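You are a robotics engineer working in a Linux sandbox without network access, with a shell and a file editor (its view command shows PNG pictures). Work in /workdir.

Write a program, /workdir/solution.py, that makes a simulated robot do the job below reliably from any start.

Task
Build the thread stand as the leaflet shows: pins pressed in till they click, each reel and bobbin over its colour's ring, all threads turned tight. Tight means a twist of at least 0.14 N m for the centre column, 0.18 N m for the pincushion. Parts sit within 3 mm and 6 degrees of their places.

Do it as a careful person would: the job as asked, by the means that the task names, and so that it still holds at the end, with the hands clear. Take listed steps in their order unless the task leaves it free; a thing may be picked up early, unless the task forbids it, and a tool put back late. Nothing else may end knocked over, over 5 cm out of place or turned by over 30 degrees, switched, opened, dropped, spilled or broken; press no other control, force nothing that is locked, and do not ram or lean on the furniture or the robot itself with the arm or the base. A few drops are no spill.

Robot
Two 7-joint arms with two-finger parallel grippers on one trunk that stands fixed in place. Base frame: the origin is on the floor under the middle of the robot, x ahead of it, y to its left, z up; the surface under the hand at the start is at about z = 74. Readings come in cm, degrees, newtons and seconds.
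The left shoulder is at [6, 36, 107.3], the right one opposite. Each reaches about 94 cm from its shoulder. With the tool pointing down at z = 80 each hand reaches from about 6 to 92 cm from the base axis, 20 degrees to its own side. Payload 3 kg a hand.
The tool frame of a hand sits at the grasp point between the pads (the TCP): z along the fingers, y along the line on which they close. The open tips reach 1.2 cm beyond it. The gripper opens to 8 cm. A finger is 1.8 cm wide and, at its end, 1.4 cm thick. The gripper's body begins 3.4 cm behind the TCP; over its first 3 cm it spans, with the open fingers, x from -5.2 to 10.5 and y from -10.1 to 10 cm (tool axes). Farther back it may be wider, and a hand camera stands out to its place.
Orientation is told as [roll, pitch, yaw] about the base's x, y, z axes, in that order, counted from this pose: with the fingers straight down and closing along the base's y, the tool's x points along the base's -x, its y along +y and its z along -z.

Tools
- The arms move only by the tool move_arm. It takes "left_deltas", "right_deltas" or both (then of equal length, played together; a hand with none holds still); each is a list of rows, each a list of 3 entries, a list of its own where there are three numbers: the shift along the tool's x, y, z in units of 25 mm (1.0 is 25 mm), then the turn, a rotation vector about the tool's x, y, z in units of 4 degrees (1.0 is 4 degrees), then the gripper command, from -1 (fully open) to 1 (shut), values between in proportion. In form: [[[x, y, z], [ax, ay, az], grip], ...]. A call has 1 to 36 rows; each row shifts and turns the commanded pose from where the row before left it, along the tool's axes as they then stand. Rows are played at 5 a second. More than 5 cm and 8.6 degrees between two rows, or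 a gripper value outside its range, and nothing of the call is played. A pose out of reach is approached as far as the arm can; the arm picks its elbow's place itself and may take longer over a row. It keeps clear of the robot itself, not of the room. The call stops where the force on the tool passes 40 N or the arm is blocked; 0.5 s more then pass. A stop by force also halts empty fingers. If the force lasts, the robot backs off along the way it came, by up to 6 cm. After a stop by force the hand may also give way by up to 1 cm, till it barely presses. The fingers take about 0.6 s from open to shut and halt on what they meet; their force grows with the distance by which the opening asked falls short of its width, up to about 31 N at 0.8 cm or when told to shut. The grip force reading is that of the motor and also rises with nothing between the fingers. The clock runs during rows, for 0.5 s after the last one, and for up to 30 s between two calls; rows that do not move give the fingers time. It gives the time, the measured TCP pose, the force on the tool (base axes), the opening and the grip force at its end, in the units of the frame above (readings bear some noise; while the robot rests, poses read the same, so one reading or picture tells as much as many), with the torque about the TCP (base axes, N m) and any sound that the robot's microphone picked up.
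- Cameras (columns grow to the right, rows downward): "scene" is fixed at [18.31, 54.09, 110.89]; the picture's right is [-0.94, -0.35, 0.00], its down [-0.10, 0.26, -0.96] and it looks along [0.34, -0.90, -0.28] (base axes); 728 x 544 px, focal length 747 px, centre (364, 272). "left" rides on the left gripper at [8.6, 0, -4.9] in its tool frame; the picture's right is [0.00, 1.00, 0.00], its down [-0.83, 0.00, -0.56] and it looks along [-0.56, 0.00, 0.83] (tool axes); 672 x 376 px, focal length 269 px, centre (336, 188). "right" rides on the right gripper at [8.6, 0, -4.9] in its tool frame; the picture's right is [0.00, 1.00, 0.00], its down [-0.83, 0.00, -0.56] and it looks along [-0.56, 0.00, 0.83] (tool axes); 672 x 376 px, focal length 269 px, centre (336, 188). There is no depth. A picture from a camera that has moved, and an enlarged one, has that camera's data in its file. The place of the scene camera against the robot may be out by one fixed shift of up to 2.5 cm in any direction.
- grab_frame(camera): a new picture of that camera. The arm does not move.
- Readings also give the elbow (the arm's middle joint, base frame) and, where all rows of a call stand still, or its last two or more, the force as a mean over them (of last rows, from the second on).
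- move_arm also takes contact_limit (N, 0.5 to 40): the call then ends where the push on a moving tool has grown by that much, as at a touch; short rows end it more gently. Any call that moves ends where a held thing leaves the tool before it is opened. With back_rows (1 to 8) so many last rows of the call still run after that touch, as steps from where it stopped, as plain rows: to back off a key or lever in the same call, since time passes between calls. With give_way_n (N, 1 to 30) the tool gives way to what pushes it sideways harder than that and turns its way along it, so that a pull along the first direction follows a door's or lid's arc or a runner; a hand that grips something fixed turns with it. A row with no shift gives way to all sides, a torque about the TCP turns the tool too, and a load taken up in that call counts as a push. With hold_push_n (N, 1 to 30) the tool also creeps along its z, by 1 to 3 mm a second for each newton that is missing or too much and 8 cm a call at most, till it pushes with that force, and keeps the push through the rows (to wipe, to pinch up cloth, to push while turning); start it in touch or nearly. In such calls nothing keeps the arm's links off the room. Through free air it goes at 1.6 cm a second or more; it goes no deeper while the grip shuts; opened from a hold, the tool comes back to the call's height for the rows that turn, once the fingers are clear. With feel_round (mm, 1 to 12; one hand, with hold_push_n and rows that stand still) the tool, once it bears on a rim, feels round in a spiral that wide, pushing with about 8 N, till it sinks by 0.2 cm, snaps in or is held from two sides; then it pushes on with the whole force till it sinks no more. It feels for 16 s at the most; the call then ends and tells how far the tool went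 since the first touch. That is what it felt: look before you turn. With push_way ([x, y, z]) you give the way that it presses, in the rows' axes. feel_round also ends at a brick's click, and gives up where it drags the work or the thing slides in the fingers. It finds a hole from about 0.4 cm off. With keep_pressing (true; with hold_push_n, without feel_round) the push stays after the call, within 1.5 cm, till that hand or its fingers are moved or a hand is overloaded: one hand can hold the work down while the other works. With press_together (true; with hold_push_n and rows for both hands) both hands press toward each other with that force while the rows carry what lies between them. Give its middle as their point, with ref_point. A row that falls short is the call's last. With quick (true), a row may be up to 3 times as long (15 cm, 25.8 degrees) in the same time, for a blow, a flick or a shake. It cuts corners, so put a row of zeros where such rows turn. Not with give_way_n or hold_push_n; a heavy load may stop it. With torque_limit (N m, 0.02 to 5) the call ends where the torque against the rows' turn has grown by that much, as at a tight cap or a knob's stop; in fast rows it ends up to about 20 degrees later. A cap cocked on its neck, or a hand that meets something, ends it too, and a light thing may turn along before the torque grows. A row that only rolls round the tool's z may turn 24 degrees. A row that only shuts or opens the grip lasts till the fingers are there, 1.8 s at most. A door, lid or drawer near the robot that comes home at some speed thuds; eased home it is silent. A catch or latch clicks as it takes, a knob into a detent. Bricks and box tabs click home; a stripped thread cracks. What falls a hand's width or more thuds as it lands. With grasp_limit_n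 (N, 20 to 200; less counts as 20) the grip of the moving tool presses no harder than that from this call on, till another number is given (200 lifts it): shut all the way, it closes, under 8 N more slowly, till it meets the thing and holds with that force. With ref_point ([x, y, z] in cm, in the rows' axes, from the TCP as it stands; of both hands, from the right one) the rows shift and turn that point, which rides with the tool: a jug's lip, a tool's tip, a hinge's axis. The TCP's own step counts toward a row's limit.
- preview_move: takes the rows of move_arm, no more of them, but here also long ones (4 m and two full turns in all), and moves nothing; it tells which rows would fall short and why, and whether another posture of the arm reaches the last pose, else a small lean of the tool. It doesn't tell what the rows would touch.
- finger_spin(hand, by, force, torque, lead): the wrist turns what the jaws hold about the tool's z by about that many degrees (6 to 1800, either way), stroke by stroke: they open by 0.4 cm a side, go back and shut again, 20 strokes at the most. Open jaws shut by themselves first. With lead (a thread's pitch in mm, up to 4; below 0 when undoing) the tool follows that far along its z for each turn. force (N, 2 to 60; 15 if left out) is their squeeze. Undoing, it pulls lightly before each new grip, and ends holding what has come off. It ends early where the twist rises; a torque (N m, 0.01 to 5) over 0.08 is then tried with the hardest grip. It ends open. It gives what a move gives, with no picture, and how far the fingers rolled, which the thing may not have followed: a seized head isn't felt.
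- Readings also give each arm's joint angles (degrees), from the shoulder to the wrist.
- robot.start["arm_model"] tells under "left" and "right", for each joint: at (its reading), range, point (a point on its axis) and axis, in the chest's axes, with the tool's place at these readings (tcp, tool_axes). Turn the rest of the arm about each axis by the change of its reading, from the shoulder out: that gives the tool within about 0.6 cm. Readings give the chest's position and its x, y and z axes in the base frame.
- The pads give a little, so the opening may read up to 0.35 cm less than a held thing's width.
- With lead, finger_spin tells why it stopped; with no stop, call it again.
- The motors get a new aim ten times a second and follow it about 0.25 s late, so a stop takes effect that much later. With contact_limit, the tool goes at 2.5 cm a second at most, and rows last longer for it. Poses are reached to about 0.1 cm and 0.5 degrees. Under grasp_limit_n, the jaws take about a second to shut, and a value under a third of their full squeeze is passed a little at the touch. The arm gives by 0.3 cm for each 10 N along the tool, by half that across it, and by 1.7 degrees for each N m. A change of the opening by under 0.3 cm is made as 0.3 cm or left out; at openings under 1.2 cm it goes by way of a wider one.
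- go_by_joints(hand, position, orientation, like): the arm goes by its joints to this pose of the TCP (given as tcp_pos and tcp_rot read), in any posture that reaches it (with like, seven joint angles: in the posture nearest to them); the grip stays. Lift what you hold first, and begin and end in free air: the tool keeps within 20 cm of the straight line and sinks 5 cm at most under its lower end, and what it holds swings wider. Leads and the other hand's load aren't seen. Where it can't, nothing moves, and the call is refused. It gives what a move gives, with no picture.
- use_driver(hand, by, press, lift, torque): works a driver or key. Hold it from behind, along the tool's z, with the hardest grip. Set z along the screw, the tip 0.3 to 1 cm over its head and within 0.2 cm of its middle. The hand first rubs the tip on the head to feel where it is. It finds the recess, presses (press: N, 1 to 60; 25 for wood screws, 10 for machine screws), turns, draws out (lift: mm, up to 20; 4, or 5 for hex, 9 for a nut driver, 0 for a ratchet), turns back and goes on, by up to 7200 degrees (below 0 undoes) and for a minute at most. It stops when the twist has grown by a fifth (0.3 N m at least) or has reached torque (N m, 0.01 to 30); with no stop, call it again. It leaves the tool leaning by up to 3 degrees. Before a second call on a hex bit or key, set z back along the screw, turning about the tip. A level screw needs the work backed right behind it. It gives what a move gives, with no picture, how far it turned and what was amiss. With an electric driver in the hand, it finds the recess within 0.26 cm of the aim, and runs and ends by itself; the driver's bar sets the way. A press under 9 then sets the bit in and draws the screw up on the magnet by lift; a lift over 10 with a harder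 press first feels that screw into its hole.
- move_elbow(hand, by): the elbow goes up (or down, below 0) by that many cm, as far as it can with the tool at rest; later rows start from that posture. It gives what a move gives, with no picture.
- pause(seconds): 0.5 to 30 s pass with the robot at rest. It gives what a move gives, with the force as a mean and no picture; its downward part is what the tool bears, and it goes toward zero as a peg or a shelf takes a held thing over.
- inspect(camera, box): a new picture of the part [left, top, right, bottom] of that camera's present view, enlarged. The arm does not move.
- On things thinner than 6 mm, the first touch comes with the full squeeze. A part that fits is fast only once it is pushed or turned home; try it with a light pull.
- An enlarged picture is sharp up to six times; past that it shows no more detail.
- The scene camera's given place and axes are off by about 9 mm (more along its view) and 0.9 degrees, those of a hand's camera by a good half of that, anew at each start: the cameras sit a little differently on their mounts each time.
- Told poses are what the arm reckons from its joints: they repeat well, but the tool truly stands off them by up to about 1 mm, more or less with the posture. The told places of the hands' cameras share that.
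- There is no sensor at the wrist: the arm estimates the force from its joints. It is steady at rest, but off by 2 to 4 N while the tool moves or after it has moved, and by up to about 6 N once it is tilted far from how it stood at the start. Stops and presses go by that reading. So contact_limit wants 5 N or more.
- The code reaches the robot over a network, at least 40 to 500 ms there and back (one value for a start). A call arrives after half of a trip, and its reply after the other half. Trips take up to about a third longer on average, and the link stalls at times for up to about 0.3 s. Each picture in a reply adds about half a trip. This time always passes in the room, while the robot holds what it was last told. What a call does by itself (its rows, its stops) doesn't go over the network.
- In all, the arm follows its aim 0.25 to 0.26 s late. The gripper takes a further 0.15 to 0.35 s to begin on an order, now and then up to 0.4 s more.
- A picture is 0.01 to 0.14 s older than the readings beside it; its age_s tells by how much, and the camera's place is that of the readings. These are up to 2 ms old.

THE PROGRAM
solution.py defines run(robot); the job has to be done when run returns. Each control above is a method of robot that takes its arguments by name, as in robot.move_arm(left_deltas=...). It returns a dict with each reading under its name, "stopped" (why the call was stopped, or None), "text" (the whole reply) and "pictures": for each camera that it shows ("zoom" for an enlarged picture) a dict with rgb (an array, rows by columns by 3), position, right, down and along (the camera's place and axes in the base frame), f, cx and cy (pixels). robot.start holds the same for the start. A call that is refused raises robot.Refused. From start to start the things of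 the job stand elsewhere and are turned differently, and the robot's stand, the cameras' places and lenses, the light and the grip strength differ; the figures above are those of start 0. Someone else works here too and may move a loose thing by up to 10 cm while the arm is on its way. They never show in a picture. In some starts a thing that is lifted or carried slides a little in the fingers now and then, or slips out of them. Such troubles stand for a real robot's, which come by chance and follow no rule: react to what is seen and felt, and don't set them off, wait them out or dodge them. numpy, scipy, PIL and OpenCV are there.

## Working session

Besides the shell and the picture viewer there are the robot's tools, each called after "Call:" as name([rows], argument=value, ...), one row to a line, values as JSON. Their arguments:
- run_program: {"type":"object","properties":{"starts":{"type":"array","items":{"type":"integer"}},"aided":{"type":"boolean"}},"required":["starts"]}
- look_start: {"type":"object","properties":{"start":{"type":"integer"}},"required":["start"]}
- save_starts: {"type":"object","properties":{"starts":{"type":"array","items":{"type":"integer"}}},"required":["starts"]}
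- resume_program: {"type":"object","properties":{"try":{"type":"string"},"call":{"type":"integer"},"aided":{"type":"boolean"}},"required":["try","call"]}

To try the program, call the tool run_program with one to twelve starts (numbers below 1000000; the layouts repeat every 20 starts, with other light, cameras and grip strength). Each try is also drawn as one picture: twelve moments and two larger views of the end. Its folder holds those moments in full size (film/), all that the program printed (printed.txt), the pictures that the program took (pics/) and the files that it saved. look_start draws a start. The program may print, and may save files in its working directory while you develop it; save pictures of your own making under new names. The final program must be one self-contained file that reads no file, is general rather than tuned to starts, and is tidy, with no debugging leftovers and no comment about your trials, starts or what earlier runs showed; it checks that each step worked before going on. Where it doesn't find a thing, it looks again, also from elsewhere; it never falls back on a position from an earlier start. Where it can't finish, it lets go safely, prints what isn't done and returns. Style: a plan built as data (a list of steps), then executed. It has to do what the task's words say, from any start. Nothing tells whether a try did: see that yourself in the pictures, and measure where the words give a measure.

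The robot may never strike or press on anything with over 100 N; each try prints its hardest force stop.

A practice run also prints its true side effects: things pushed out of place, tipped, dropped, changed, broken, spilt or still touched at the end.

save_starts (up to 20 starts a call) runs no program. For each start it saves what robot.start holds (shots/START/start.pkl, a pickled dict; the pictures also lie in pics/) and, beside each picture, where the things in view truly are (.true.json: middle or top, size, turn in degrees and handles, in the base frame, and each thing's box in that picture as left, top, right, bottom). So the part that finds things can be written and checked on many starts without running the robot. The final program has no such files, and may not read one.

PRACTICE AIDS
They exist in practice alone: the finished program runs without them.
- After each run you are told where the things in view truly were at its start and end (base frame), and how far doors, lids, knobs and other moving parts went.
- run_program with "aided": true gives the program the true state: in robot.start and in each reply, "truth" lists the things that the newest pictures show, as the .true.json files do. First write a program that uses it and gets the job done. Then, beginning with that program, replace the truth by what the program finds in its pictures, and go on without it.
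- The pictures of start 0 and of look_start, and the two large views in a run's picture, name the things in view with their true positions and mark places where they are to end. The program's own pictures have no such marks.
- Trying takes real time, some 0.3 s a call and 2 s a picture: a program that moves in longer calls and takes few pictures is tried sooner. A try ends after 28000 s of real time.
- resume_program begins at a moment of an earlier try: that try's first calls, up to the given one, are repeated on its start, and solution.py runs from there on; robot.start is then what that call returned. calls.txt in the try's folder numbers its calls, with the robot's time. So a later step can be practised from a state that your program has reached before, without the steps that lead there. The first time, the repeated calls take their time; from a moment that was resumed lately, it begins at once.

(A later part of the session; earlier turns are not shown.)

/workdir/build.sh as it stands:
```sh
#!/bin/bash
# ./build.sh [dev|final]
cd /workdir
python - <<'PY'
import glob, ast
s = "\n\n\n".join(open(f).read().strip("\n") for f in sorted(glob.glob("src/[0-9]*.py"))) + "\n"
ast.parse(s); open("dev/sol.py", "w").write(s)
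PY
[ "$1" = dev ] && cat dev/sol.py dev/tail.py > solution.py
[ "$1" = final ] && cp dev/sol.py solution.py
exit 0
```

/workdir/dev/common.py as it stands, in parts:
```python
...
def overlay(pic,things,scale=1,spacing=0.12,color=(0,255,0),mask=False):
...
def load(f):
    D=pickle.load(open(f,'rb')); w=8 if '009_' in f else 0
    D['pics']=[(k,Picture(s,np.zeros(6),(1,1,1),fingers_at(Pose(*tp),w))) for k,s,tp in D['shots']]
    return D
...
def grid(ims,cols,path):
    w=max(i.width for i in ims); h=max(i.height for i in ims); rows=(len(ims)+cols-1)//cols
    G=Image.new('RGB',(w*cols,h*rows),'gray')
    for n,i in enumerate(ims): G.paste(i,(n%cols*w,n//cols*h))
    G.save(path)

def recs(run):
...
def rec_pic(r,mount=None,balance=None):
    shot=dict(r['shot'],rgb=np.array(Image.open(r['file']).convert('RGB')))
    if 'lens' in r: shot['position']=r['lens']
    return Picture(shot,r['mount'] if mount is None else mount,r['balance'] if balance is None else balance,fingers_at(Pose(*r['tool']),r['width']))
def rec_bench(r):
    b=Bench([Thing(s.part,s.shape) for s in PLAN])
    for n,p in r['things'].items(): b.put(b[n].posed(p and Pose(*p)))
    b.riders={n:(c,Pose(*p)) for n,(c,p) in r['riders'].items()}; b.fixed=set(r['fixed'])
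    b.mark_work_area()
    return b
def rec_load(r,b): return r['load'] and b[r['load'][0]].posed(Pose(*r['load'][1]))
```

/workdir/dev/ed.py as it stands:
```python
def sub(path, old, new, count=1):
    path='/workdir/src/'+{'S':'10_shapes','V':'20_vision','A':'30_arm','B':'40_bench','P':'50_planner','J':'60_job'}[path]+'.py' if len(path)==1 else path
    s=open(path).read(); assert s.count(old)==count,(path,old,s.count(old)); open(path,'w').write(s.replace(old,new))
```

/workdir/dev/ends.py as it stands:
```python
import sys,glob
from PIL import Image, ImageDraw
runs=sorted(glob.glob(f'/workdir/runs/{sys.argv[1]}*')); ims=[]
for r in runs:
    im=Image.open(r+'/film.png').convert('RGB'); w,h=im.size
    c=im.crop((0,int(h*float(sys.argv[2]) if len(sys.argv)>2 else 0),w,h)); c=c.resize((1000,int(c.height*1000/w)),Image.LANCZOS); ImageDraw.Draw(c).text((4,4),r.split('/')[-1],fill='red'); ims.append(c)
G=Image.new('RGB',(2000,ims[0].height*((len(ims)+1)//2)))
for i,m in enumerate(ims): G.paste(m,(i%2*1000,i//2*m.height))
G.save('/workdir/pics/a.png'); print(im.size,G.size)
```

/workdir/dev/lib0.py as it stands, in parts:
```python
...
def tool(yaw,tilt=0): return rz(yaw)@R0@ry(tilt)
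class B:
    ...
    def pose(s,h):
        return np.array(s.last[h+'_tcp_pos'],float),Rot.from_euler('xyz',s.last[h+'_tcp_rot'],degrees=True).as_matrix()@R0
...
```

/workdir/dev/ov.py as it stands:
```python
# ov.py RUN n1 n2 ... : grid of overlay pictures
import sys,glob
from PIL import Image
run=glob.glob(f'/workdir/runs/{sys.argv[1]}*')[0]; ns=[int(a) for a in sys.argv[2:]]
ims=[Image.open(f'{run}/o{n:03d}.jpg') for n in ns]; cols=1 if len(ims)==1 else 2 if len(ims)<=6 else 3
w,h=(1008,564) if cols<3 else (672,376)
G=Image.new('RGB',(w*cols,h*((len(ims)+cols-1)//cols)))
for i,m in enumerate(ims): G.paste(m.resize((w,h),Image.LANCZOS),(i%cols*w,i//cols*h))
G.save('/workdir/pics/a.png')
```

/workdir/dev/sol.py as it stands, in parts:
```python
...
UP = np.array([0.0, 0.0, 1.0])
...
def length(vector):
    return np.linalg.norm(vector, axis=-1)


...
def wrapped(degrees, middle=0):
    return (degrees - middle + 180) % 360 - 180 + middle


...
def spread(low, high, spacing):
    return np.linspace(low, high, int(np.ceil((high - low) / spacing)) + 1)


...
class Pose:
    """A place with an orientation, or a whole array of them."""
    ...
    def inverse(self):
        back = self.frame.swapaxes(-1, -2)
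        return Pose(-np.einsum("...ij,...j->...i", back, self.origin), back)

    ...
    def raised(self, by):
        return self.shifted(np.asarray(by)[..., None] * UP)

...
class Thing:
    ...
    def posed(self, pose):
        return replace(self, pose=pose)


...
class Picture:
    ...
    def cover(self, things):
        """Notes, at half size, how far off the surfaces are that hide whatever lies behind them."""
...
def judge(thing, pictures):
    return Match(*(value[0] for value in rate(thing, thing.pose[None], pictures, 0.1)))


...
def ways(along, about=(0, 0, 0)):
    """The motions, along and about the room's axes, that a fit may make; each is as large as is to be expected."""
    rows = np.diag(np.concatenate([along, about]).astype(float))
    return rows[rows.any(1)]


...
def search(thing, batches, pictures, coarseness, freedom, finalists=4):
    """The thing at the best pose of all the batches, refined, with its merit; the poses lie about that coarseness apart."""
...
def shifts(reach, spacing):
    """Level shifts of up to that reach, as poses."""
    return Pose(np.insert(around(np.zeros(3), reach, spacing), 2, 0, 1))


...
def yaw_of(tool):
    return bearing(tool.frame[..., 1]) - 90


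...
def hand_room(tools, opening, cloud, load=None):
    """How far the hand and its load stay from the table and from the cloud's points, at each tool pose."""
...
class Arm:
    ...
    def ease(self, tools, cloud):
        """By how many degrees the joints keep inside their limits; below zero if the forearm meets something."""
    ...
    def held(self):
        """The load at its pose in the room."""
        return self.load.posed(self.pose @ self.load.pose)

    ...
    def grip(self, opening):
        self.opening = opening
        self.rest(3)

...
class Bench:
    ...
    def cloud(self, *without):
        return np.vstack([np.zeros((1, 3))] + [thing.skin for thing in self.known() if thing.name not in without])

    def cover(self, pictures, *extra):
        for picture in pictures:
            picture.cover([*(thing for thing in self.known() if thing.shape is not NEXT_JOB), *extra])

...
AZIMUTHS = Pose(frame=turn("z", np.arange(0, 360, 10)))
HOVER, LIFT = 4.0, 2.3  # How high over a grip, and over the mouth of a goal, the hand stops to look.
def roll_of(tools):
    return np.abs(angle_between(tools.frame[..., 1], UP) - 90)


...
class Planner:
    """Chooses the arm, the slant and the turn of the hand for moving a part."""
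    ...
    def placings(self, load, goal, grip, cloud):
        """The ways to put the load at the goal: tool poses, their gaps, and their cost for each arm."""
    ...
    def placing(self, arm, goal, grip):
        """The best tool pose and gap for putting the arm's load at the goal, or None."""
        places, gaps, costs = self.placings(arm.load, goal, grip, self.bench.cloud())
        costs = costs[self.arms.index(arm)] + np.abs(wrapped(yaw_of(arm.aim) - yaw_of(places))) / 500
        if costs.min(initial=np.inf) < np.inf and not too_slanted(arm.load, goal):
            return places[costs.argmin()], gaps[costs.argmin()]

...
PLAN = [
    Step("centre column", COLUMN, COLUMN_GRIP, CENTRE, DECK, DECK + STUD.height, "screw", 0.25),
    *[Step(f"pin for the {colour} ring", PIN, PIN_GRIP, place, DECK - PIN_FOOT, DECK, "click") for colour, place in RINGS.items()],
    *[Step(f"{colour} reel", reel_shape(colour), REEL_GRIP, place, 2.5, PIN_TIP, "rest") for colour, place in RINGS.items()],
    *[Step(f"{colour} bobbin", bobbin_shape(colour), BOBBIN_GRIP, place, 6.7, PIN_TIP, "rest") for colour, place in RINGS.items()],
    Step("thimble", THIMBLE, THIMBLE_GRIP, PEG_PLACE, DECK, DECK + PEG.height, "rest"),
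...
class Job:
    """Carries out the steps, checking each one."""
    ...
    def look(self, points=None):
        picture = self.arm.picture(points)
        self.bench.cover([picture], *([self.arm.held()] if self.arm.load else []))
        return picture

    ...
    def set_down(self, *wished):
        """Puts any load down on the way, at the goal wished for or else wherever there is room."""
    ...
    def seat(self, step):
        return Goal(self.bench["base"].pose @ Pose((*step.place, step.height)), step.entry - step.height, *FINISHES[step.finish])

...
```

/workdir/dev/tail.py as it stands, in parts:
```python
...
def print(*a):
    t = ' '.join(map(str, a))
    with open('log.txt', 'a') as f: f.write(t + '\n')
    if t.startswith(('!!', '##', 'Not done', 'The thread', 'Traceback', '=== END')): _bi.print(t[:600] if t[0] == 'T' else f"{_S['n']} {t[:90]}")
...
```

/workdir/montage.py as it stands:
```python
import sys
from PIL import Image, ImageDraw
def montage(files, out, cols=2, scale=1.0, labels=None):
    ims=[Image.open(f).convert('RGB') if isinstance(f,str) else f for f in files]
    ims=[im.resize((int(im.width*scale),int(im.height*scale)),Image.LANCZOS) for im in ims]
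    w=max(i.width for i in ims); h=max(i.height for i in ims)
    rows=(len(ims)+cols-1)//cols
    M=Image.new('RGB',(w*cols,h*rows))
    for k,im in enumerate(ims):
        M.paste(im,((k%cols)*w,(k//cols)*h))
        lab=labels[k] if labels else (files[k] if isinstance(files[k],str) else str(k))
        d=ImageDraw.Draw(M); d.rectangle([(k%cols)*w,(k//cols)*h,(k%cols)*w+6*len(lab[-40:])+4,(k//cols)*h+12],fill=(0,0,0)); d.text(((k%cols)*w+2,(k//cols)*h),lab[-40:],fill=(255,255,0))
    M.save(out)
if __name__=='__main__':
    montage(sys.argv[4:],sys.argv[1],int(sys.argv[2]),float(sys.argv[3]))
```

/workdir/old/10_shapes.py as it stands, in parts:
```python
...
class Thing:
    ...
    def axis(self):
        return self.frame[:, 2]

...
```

```bash
cd /workdir; grep -B14 -A2 "thimble has shifted" runs/041_start85/log.txt | cut -c1-170; grep "finger" runs/041_start78/log.txt | cut -c1-330
```

```text
  264 t915 r move_e {'by': 30} [42.77 -42.07 80.35] [-0.4 -22.1 120.1] F[-0 0 2] w2.89 J[-36 13 21 150 20 35 -152] right hand out of reach, approached as far as the arm c
  265 picture pick/new
   refit thimble True [42.83 -42.15 74.00] ax[0.00 0.00 1.00] [0.84 0.86 1.00] 
   track_stand True [57.00 -24.87 74.04] 92.1 [0.59 0.61] [0.37 0.55] [0.31 0.25] 
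  266 t918 r move_a3  [42.83 -42.14 80.42] [0.1 -22.0 119.8] F[-1 -1 0] w2.89 J[-36 13 21 150 19 35 -151] 
  267 t921 r move_a9 {'contact_limit': 10} [42.83 -42.24 76.54] [0.1 -22.0 119.8] F[-0 -1 1] w2.89 J[-35 21 20 148 17 29 -152] 
  268 t923 r move_a5  [42.84 -42.18 76.42] [0.1 -22.0 119.8] F[-1 -0 1] w2.89 J[-35 21 20 148 17 29 -152] 
  269 t924 r move_a3  [42.83 -42.18 76.42] [0.1 -22.0 119.8] F[-1 -0 1] w1.56 J[-35 21 20 148 17 29 -152] 
   pick thimble held [0.88 -0.00 2.26] ax[-0.37 0.00 -0.93] (11s)
  270 t934 r move_a36  [61.84 -24.82 82.36] [0.3 -21.8 -178.3] F[1 -0 0] w1.56 J[-16 40 30 103 -17 64 -160] 
  271 picture line_up/engage
  272 t946 r move_a35  [43.36 -24.31 78.63] [0.0 -21.7 99.5] F[-1 1 1] w1.56 J[-9 16 25 152 54 18 -137] 
  273 t949 r move_a19 {'contact_limit': 7} [43.40 -24.31 76.45] [0.0 -21.7 99.5] F[-0 0 1] w1.56 J[-10 22 26 150 56 15 -140] stopped in row 14 (right hand): touch
  274 t951 r move_a3  [43.40 -24.31 76.44] [0.0 -21.7 99.5] F[-0 0 1] w2.85 J[-10 22 26 150 56 15 -140] 
!! the thimble has shifted in the fingers
=== thimble call 274 wall 929
  275 t954 r move_a11  [43.40 -24.29 93.37] [0.0 -21.7 99.5] F[-0 -0 1] w2.85 J[-10 -13 22 155 40 44 -119] 
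   59 t261 r finger {'by': 720.0, 'force': 20, 'torque': 0.25, 'lead': 1.25} [54.07 -19.64 84.57] [-1.0 -0.5 3.2] F[0 -1 1] w4.81 J[31 16 -11 136 4 28 13] fingers rolled: 720.0 | strokes: 6
   60 t322 r finger {'by': 720.0, 'force': 20, 'torque': 0.25, 'lead': 1.25} [54.18 -19.59 84.34] [-1.6 0.5 38.8] F[0 -1 0] w4.79 J[26 17 -6 136 0 28 -20] fingers rolled: 680.0 | strokes: 7 | stopped: the twist at the wrist rose to the torque asked for
  380 t1206 r finger {'by': 720.0, 'force': 20, 'torque': 0.3, 'lead': 1.25} [54.12 -19.59 88.45] [-1.3 -0.5 2.9] F[0 1 -0] w6.21 J[18 11 1 136 -3 33 18] fingers rolled: 720.0 | strokes: 5
  381 t1261 r finger {'by': 720.0, 'force': 20, 'torque': 0.3, 'lead': 1.25} [54.09 -19.59 88.18] [-1.4 -0.8 2.6] F[1 -1 1] w6.21 J[14 11 4 136 -5 32 20] fingers rolled: 720.0 | strokes: 5
  382 t1275 r finger {'by': 720.0, 'force': 20, 'torque': 0.3, 'lead': 1.25} [54.08 -19.60 88.18] [-1.1 -0.7 -14.3] F[2 -1 0] w6.21 J[16 11 3 136 -3 33 36] fingers rolled: 2.0 | strokes: 2 | stopped: the twist at the wrist rose to the torque asked for
```

```bash
cd /workdir; sed -n '378,416p;516,549p' runs/041_start78/log.txt | cut -c1-170
```

```text
=== thimble call 239 wall 825
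   next_move thimble right cost 10.4 yaw 0 tilt 32 roll 0 direct 
  240 t836 r move_a26  [65.60 -18.89 80.45] [-0.1 31.7 0.1] F[1 1 -1] w2.88 J[12 52 3 77 5 82 12] 
  241 picture pick/new
   refit thimble True [65.63 -18.89 74.00] ax[0.00 0.00 1.00] [0.92 0.95 1.00] 
   track_stand True [54.09 -19.63 74.04] -87.3 [0.38 0.34] [0.14 0.22] [0.10 0.22] [0.82 0.68] [0.70 0.62] [0.82 0.97] [0.87 0.96] 
  242 t840 r move_a3  [65.60 -18.89 80.45] [-0.1 31.7 0.1] F[1 1 -1] w2.88 J[12 52 3 77 5 82 12] 
  243 t842 r move_a9 {'contact_limit': 10} [65.61 -18.94 76.54] [-0.1 31.7 0.1] F[-0 1 1] w2.88 J[12 56 3 76 5 79 12] 
  244 t844 r move_a3  [65.55 -18.90 76.56] [-0.1 31.7 0.1] F[1 1 0] w1.59 J[12 56 3 76 5 79 12] 
   pick thimble held [-1.42 0.00 2.13] ax[0.53 -0.00 -0.85] (9s)
  245 t848 r move_a10  [67.32 -19.36 78.91] [-0.1 31.7 0.1] F[2 1 -0] w1.59 J[12 57 2 70 5 84 11] 
  246 picture line_up/engage
   measure_load [-1.42 0.02 2.13] ax[0.53 -0.00 -0.85] [0.67 1.00 0.52] 
  247 t851 r move_a7  [67.34 -19.47 77.00] [-0.1 31.7 0.1] F[0 2 1] w1.59 J[11 59 2 69 5 83 11] 
  248 t853 r move_a5  [67.25 -19.37 76.91] [-0.1 31.7 0.1] F[0 2 0] w1.59 J[12 59 2 70 5 82 11] 
  249 t855 r move_a5  [67.30 -19.43 76.98] [-0.1 31.7 0.1] F[-0 1 -1] w1.59 J[11 59 2 70 5 83 11] 
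  250 t856 r move_a5 {'contact_limit': 7} [67.33 -19.44 76.54] [-0.1 31.7 0.1] F[1 2 2] w1.59 J[11 60 2 69 5 82 11] 
   lower True above -0.02 lead 0.00 gap -0.10 foot [0.01 -0.02] load [-1.42 0.02 2.13] 
  251 t858 r move_a3  [67.31 -19.44 76.44] [-0.1 31.7 0.1] F[-1 1 -1] w2.89 J[11 60 2 69 5 82 11] 
=== thimble call 251 wall 846
   next_move thimble right cost 12.3 yaw 0 tilt 32 roll 0 direct 
  252 t862 r move_a10  [67.36 -19.38 80.35] [-0.1 31.7 0.1] F[1 1 -2] w2.89 J[11 56 2 71 5 85 12] 
  253 picture pick/new
   refit thimble True [67.39 -19.46 74.00] ax[0.00 0.00 1.00] [0.92 0.92 1.00] 
   track_stand True [54.09 -19.61 74.04] -87.3 [0.78 0.66] [0.65 0.59] [0.83 0.77] [0.68 0.56] 
  254 t865 r move_a3  [67.38 -19.49 80.40] [-0.1 31.7 0.1] F[1 1 -1] w2.89 J[11 55 2 71 5 85 11] 
  255 t868 r move_a9 {'contact_limit': 10} [67.31 -19.41 76.54] [-0.1 31.7 0.1] F[-1 2 2] w2.89 J[11 60 2 69 5 82 11] 
  256 t870 r move_a5  [67.43 -19.47 76.47] [-0.1 31.7 0.1] F[-1 2 0] w2.89 J[11 60 2 69 5 82 11] 
  257 t872 r move_a3  [67.42 -19.47 76.47] [-0.1 31.7 0.1] F[-1 2 0] w1.56 J[11 60 2 69 5 82 11] 
   pick thimble held [-1.27 0.00 2.12] ax[0.53 -0.00 -0.85] (6s)
  258 t875 r move_a11  [67.37 -19.38 78.83] [-0.1 31.7 0.1] F[-0 2 1] w1.56 J[11 57 3 70 5 84 11] 
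  259 picture line_up/engage
   measure_load [-1.29 0.02 2.10] ax[0.53 -0.00 -0.85] [0.68 1.00 0.54] 
  260 t878 r move_a7  [67.31 -19.44 76.86] [-0.1 31.7 0.1] F[-0 2 0] w1.56 J[11 59 2 69 5 83 11] 
  261 t880 r move_a5  [67.39 -19.38 76.89] [-0.1 31.7 0.1] F[1 2 -0] w1.56 J[11 59 2 69 5 83 11] 
  262 t882 r move_a5 {'contact_limit': 7} [67.47 -19.42 76.47] [0.0 31.7 0.1] F[1 1 2] w1.57 J[11 60 2 68 5 83 11] 
   lower True above 0.00 lead 0.00 gap -0.10 foot [0.06 0.00] load [-1.29 0.02 2.10] 
  263 t884 r move_a3  [67.46 -19.39 76.36] [-0.1 31.7 0.1] F[0 2 1] w2.87 J[11 60 2 68 5 82 11] 
=== thimble call 263 wall 863
=== thimble call 328 wall 965
   next_move thimble right cost 12.3 yaw 0 tilt 32 roll 0 direct 
  329 t1025 r move_a10  [67.24 -19.31 80.50] [-0.2 32.1 0.0] F[-0 2 -1] w2.86 J[12 55 2 70 6 86 11] 
  330 picture pick/new
   refit thimble True [67.40 -19.40 74.00] ax[0.00 0.00 1.00] [0.90 0.92 1.00] 
   track_stand True [54.10 -19.60 74.04] -87.3 [0.78 0.68] [0.64 0.59] [0.79 0.87] [0.80 0.63] 
  331 t1028 r move_a3  [67.24 -19.31 80.49] [-0.2 32.1 0.0] F[0 2 -1] w2.86 J[12 55 2 70 6 86 11] 
  332 t1031 r move_a9 {'contact_limit': 10} [67.24 -19.35 76.61] [-0.2 32.1 0.0] F[0 1 1] w2.86 J[12 60 2 69 5 83 11] 
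  333 t1033 r move_a5  [67.32 -19.39 76.51] [-0.2 32.1 0.0] F[-0 1 -0] w2.86 J[12 60 2 68 5 83 11] 
  334 t1035 r move_a5  [67.42 -19.34 76.38] [-0.2 32.1 0.0] F[2 2 0] w2.86 J[12 60 2 68 5 83 11] 
  335 t1037 r move_a3  [67.42 -19.34 76.38] [-0.2 32.1 0.0] F[2 2 0] w1.56 J[12 60 2 68 5 83 11] 
   pick thimble held [-1.25 0.00 2.03] ax[0.53 -0.00 -0.85] (7s)
  336 t1047 r move_a36  [44.27 -17.15 88.28] [0.0 0.0 145.3] F[1 0 0] w1.56 J[-2 0 28 151 -0 28 -119] 
  337 t1052 r move_a18  [49.38 -19.70 82.27] [-0.2 32.2 171.7] F[2 -2 0] w1.56 J[-20 19 37 144 -115 24 -49] 
  338 picture line_up/engage
   measure_load [-1.27 0.00 2.01] ax[0.53 -0.00 -0.85] [0.70 1.00 0.55] 
   track_stand True [54.11 -19.62 74.04] -87.3 [0.81 0.62] [0.57 0.49] [0.54 0.51] 
  339 t1056 r move_a7  [49.43 -19.81 80.39] [-0.2 32.2 171.7] F[2 -3 0] w1.56 J[-20 23 36 142 -119 26 -46] 
  340 t1058 r move_a6  [49.43 -19.79 80.48] [-0.2 32.2 171.7] F[2 -2 2] w1.56 J[-20 22 36 142 -119 26 -46] 
  341 t1060 r move_a5  [49.44 -19.83 80.46] [-0.2 32.2 171.7] F[2 -3 1] w1.56 J[-20 22 36 142 -119 26 -46] 
  342 t1062 r move_a7 {'contact_limit': 7} [49.42 -19.83 79.55] [-0.2 32.2 171.7] F[2 -3 1] w1.56 J[-19 24 36 142 -120 27 -45] 
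   lower True above 0.93 lead 1.50 gap 0.90 foot [-0.00 -0.02] load [-1.27 0.00 2.01] 
  343 t1064 r move_a3  [49.42 -19.83 79.56] [-0.2 32.2 171.7] F[2 -3 1] w2.86 J[-19 24 36 142 -120 27 -45] 
  344 t1066 r move_a6  [49.44 -19.87 83.00] [-0.2 32.2 171.7] F[2 -2 0] w2.86 J[-20 17 36 144 -114 23 -50] 
  345 picture leave/rest
   track_stand True [54.13 -19.62 74.04] -87.4 [0.84 0.64] [0.51 0.45] [0.50 0.44] 
  346 t1076 r move_a36  [48.59 -12.78 95.24] [0.1 -9.9 -51.4] F[0 -1 -1] w2.86 J[-15 -1 46 140 -14 41 92] 
  347 t1076 r move_a1  [48.59 -12.78 95.24] [0.1 -9.9 -51.4] F[0 -1 -0] w2.86 J[-15 -1 46 140 -14 41 92] 
  348 t1078 r move_e {'by': 30} [48.59 -12.78 95.24] [0.1 -9.9 -51.4] F[0 -1 -1] w2.86 J[-15 -1 46 140 -14 41 92] right hand out of reach, approached as far as the arm ca
  349 picture look_at/looks_round
  350 t1082 r move_a16  [45.85 -22.45 95.45] [-0.2 -10.1 18.9] F[2 0 -0] w2.86 J[-1 -16 22 157 12 27 -8] 
  351 picture look_at/looks_round
  352 t1087 r move_a16  [54.03 -28.40 95.45] [0.0 -9.9 89.1] F[-1 0 1] w2.86 J[1 -1 5 139 15 41 -94] 
  353 picture look_at/looks_round
```

```bash
cd /workdir/dev; sed -n 1,30p t47.py | cut -c1-200; cat > t86.py <<'EOF'
from common import *
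from t47 import R
np.set_printoptions(precision=2,suppress=True,linewidth=220)
RR=recs('041_start78'); job=Job(R); step=[s for s in PLAN if s.part=='thimble'][0]
for k in (246,259,338):
    r=RR[k]; b=rec_bench(r); job.bench=b; pl=job.planner=Planner(b,job.arms,job.planner.grips); load=rec_load(r,b); goal=job.seat(step)
    tools=goal.pose@AZIMUTHS@load.pose.inverse(); tools=tools[(roll_of(tools)<7)&(tools.axis[:,2]<-0.25)]; cloud=b.cloud()
    print(k,load.pose.origin)
    for gap in goal.gaps:
        t=tools.raised(gap); rise=goal.lead+LIFT-gap
        room=np.min([hand_room(t.raised(h),2.9,cloud) for h in spread(0,rise,2)],0)
        st=t.raised(np.array([[0],[rise],[8],[12]])); ease=np.array([(a.ease(st,cloud)+np.array([[0],[0],[4],[4]])).min(0) for a in job.arms])
        for i in np.flatnonzero(room>0.05): print('  gap',gap,'yaw',round(wrapped(yaw_of(t[i]))),'room',round(room[i],2),'ease',ease[:,i])
EOF
python t86.py
```

```text
# planner on fallen pins
from common import *
from t43 import case
np.set_printoptions(precision=1,suppress=True,linewidth=220)
class R: start=pickle.load(open('/workdir/shots/0/start.pkl','rb'))
def tilt(t): return np.degrees(np.arctan2(t.frame[2, 0], -t.frame[2, 2]))
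def chain_plan(b,step):
    job=Job(R); job.bench=b; pl=Planner(b,job.arms,job.planner.grips); msg=''
    for k in range(7):
        t0=time.time(); goal=job.seat(step); t=pl.next_move(b[step.part],goal)
        if not t: return msg+' FAIL (%.0fs)'%(time.time()-t0)
        if isinstance(t,Shove): msg+=f' | SHOVE {t.arm.side[0]} c{t.cost:.1f} {t.end.origin-t.start.origin} z{t.start.height:.1f} tilt{tilt(t.start):.0f} ({time.time()-t0:.0f}s)'; b.put(t.part); conti
        where='seat' if t.goal is goal else ('bed' if not standing(t.goal.pose) else 'deck' if b.over_deck(t.goal.pose.origin) else 'up')
        load=t.pick.inverse()@t.part.pose
        msg+=f' | {"" if t.part.name==step.part else t.part.name+" "}{t.arm.side[0]} c{t.cost:.1f} tilt{tilt(t.pick):.0f} roll{roll_of(t.pick):.0f} sl{angle_between(load.axis,-UP):.0f}{' PINCH' if t.g
        if t.goal is goal: return msg
        b.put(t.part.posed(t.goal.pose))
    return msg+' LOOP'
if __name__=='__main__':
  for c in pickle.load(open('pins.pkl','rb'))[int(sys.argv[1])::2]:
    b=rec_bench(c['wide'][0]); name=c['name']; step=[s for s in PLAN if s.part==name][0]
    for e in PLAN[:PLAN.index(step)]: b.mount(e.part,'base',Pose((*e.place,e.height)))
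    b.put(b[name].posed(Pose(*c['others'][name])))
    print(c['s'],name[12:15],b[name].centre,round(angle_between(b[name].pose.axis,UP)),chain_plan(b,step),flush=True)
246 [-1.42  0.    2.13]
  gap 0.1 yaw -178 room 0.3 ease [-19.39  17.57]
  gap 0.5 yaw 172 room 0.3 ease [-0.13 10.91]
  gap 0.5 yaw -178 room 0.64 ease [-19.38  17.71]
  gap 0.5 yaw -168 room 0.25 ease [-45.7   24.61]
  gap 0.9 yaw 162 room 0.07 ease [4.56 4.33]
  gap 0.9 yaw 172 room 0.64 ease [-0.13 11.04]
  gap 0.9 yaw -178 room 0.87 ease [-19.22  17.86]
  gap 0.9 yaw -168 room 0.59 ease [-45.7   24.77]
259 [-1.27  0.    2.12]
  gap 0.1 yaw -178 room 0.28 ease [-19.23  17.55]
  gap 0.5 yaw 172 room 0.28 ease [-0.03 10.89]
  gap 0.5 yaw -178 room 0.62 ease [-19.26  17.69]
  gap 0.5 yaw -168 room 0.24 ease [-45.77  24.59]
  gap 0.9 yaw 162 room 0.05 ease [4.63 4.3 ]
  gap 0.9 yaw 172 room 0.62 ease [-0.03 11.01]
  gap 0.9 yaw -178 room 0.87 ease [-19.15  17.84]
  gap 0.9 yaw -168 room 0.58 ease [-45.25  24.76]
338 [-1.25  0.    2.03]
  gap 0.1 yaw 172 room 0.07 ease [-0.5  10.89]
  gap 0.1 yaw -178 room 0.25 ease [-18.85  17.7 ]
  gap 0.5 yaw 172 room 0.22 ease [ 0.24 11.  ]
  gap 0.5 yaw -178 room 0.59 ease [-19.06  17.84]
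  gap 0.5 yaw -168 room 0.16 ease [-46.72  24.77]
  gap 0.9 yaw 172 room 0.56 ease [ 0.36 11.12]
  gap 0.9 yaw -178 room 0.86 ease [-19.12  17.98]
  gap 0.9 yaw -168 room 0.5 ease [-46.2   24.94]
```

```bash
cd /workdir/dev; cat > e.py <<'EOF'
from ed import sub
sub('P','''HOVER, LIFT = 4.0, 2.3  # How high over a grip, and over the mouth of a goal, the hand stops to look.
''','''HOVER, LIFT = 4.0, 2.3  # How high over a grip, and over the mouth of a goal, the hand stops to look.
PLANNED, IN_HAND = (0.2, 0), (0.1, -2)  # The least room and ease; a little less will do once the part is held.
''')
sub('P','''    def costs(self, tools, opening, cloud, rise, target):
''','''    def costs(self, tools, opening, cloud, rise, target, margins=PLANNED):
''')
sub('P','''        distances = length(cloud - target)
''','''        distances, (least_room, least_ease) = length(cloud - target), margins
''')
sub('P','''            clear = np.flatnonzero(room > 0.2)
''','''            clear = np.flatnonzero(room > least_room)
''')
sub('P','''            if not (room > 0.2).any():
''','''            if not (room > least_room).any():
''')
sub('P','''np.where((room > 0.2) & (ease > 0) & (reluctance < 7)''','''np.where((room > least_room) & (ease > least_ease) & (reluctance < 7)''')
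sub('P','''    def placings(self, load, goal, grip, cloud):''','''    def placings(self, load, goal, grip, cloud, margins):''')
sub('P','''        target = goal.pose.origin + goal.lead * UP
        costs = [self.costs(tools.raised(gap), grip.opening, cloud, goal.lead + LIFT - gap, target) + 2 * gap for gap in goal.gaps]
''','''        target, rise = goal.pose.origin + goal.lead * UP, goal.lead + LIFT
        costs = [self.costs(tools.raised(gap), grip.opening, cloud, rise - gap, target, margins) + 2 * gap for gap in goal.gaps]
''')
sub('P','''self.placings(arm.load, goal, grip, self.bench.cloud())''','''self.placings(arm.load, goal, grip, self.bench.cloud(), IN_HAND)''')
sub('P','''self.placings(part.posed(load), goal, jaws, cloud)''','''self.placings(part.posed(load), goal, jaws, cloud, PLANNED)''')
sub('J','''        if arm.load.name != step.part or not self.planner.placing(arm, goal, self.grip):
            self.set_down()
''','''        if arm.load.name != step.part or not self.planner.placing(arm, goal, self.grip):
            arm.failures.append(arm.aim)
            self.set_down()
''')
EOF
python e.py; cd ..; ./build.sh dev; grep -n "placings\|\.costs(" dev/sol.py | cut -c1-150; python dev/ov.py 041_start85 271; python dev/ends.py 041 0.6 >/dev/null; cp pics/a.png pics/b.png;  python dev/ov.py 041_start85 265 271
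```

```text
1321:    def placings(self, load, goal, grip, cloud, margins):
1327:        costs = [self.costs(tools.raised(gap), grip.opening, cloud, rise - gap, target, margins) + 2 * gap for gap in goal.gaps]
1332:        places, gaps, costs = self.placings(arm.load, goal, grip, self.bench.cloud(), IN_HAND)
1340:        picks = [hold._replace(costs=hold.costs + idle + self.costs(hold.tools, hold.grip.opening, cloud, HOVER, part.centre))
1354:            places, _, place_costs = self.placings(part.posed(load), goal, jaws, cloud, PLANNED)
1419:            costs = np.max([self.costs(starts.shifted(step), 0, cloud, HOVER, part.centre) for step in steps[::2]], 0)
```

View /workdir/pics/a.png

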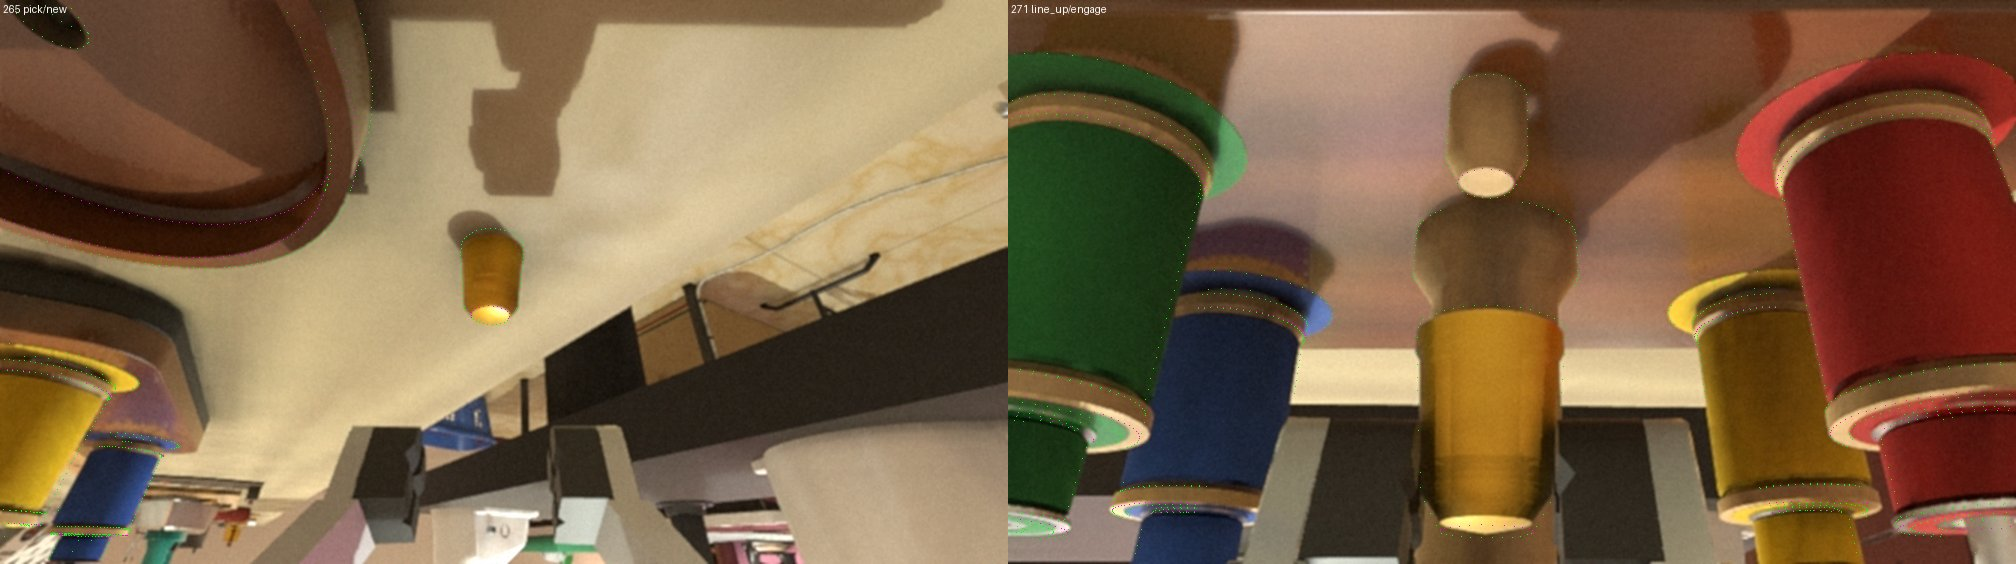

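View /workdir/pics/b.png

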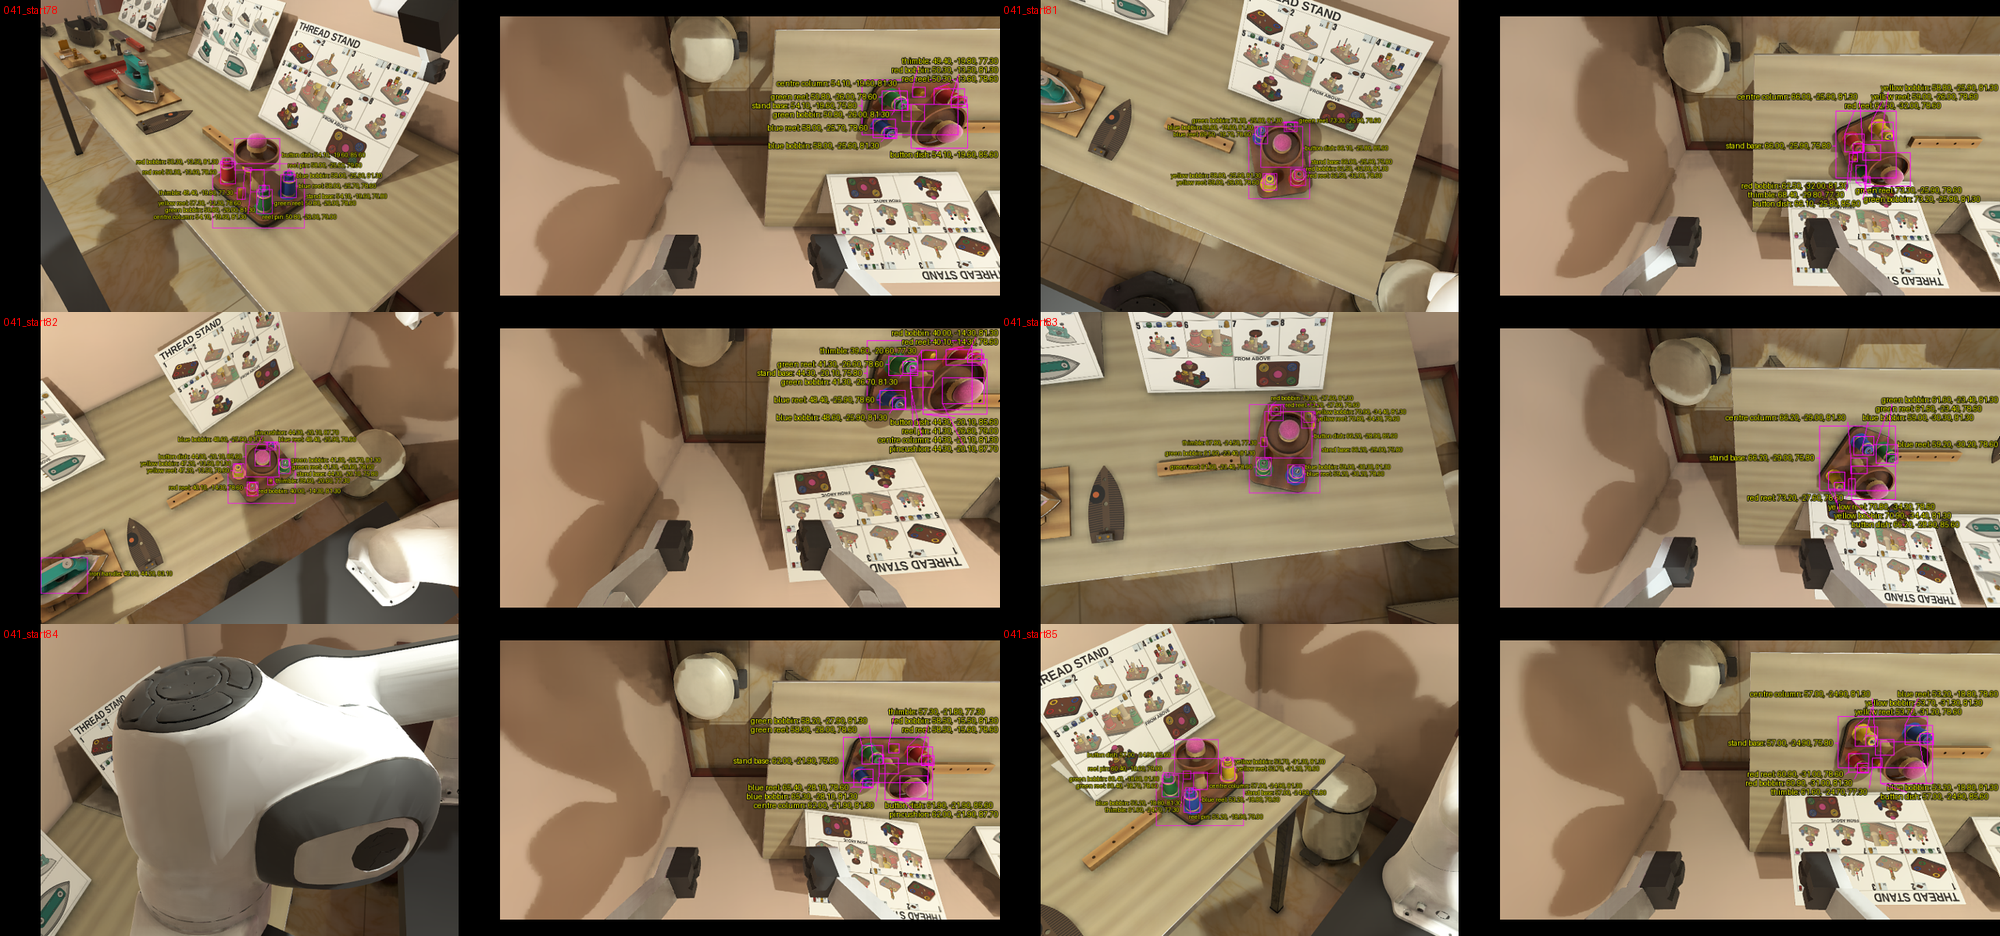

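```bash
cd /workdir/dev; cat > t87.py <<'EOF'
from common import *
np.set_printoptions(precision=2,suppress=True,linewidth=220)
run=sys.argv[1]; RR=recs(run); ims=[]
for k in map(int,sys.argv[2:]):
    r=RR[k]; b=rec_bench(r); tool=Pose(*r['tool']); n=rec_load(r,b); held=n.posed(tool@n.pose); pic=rec_pic(r); b.cover([pic],held)
    poses=shifts(0.6,0.1)@held.pose
    s1=search(held,[poses],[pic],0.12,ways((0.1,0.1,0)),2); s2=search(held,map(poses.raised,spread(-0.9,0.6,0.15)),[pic],0.12,ways((0.1,0.1,0.2)),2)
    print(k,np.array(judge(held,[pic])),[(round(sc,2),s.centre-held.centre,np.array(judge(s,[pic]))) for s,sc in (s1,s2)])
    ims+=[overlay(pic,[t],1,0.06) for t in (held,s1[0],s2[0])]
grid(ims,3,'/workdir/pics/a.png')
EOF
python t87.py 041_start85 271; grep -n "picture" ../runs/041_start84/log.txt | tail -5;
```

```text
271 [0.58 1.   0.91] [(np.float64(0.61), array([-0.12,  0.01,  0.  ]), array([0.61, 1.  , 0.85])), (np.float64(0.82), array([-0.41,  0.01, -0.12]), array([0.82, 1.  , 0.81]))]
499:  319 picture pick/new
508:  325 picture line_up/engage
519:  333 picture look_at/looks_round
521:  335 picture look_at/looks_round
523:  337 picture look_at/looks_round
```

View /workdir/pics/a.png

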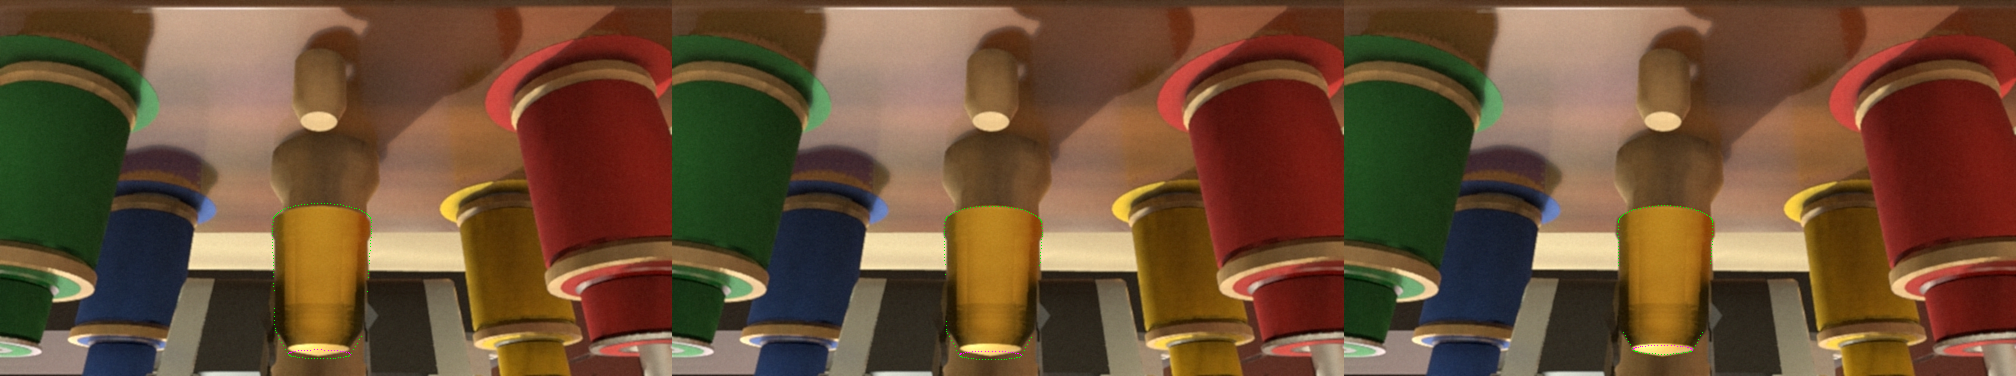

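```bash
cd /workdir && ls && wc -l src/*.py && cat build.sh && ls runs | tail -20
```

```text
build.sh
dev
montage.py
old
pics
runs
shots
solution.py
src
start0
   375 src/10_shapes.py
   302 src/20_vision.py
   292 src/30_arm.py
   245 src/40_bench.py
   242 src/50_planner.py
   545 src/60_job.py
  2001 total
#!/bin/bash
# ./build.sh [dev|final]
cd /workdir
python - <<'PY'
import glob, ast
s = "\n\n\n".join(open(f).read().strip("\n") for f in sorted(glob.glob("src/[0-9]*.py"))) + "\n"
ast.parse(s); open("dev/sol.py", "w").write(s)
PY
[ "$1" = dev ] && cat dev/sol.py dev/tail.py > solution.py
[ "$1" = final ] && cp dev/sol.py solution.py
exit 0
038_start12
038_start13
038_start14
038_start15
038_start16
038_start17
039_start3
039_start8
040_start72
040_start73
040_start74
040_start75
040_start76
040_start77
041_start78
041_start81
041_start82
041_start83
041_start84
041_start85
```

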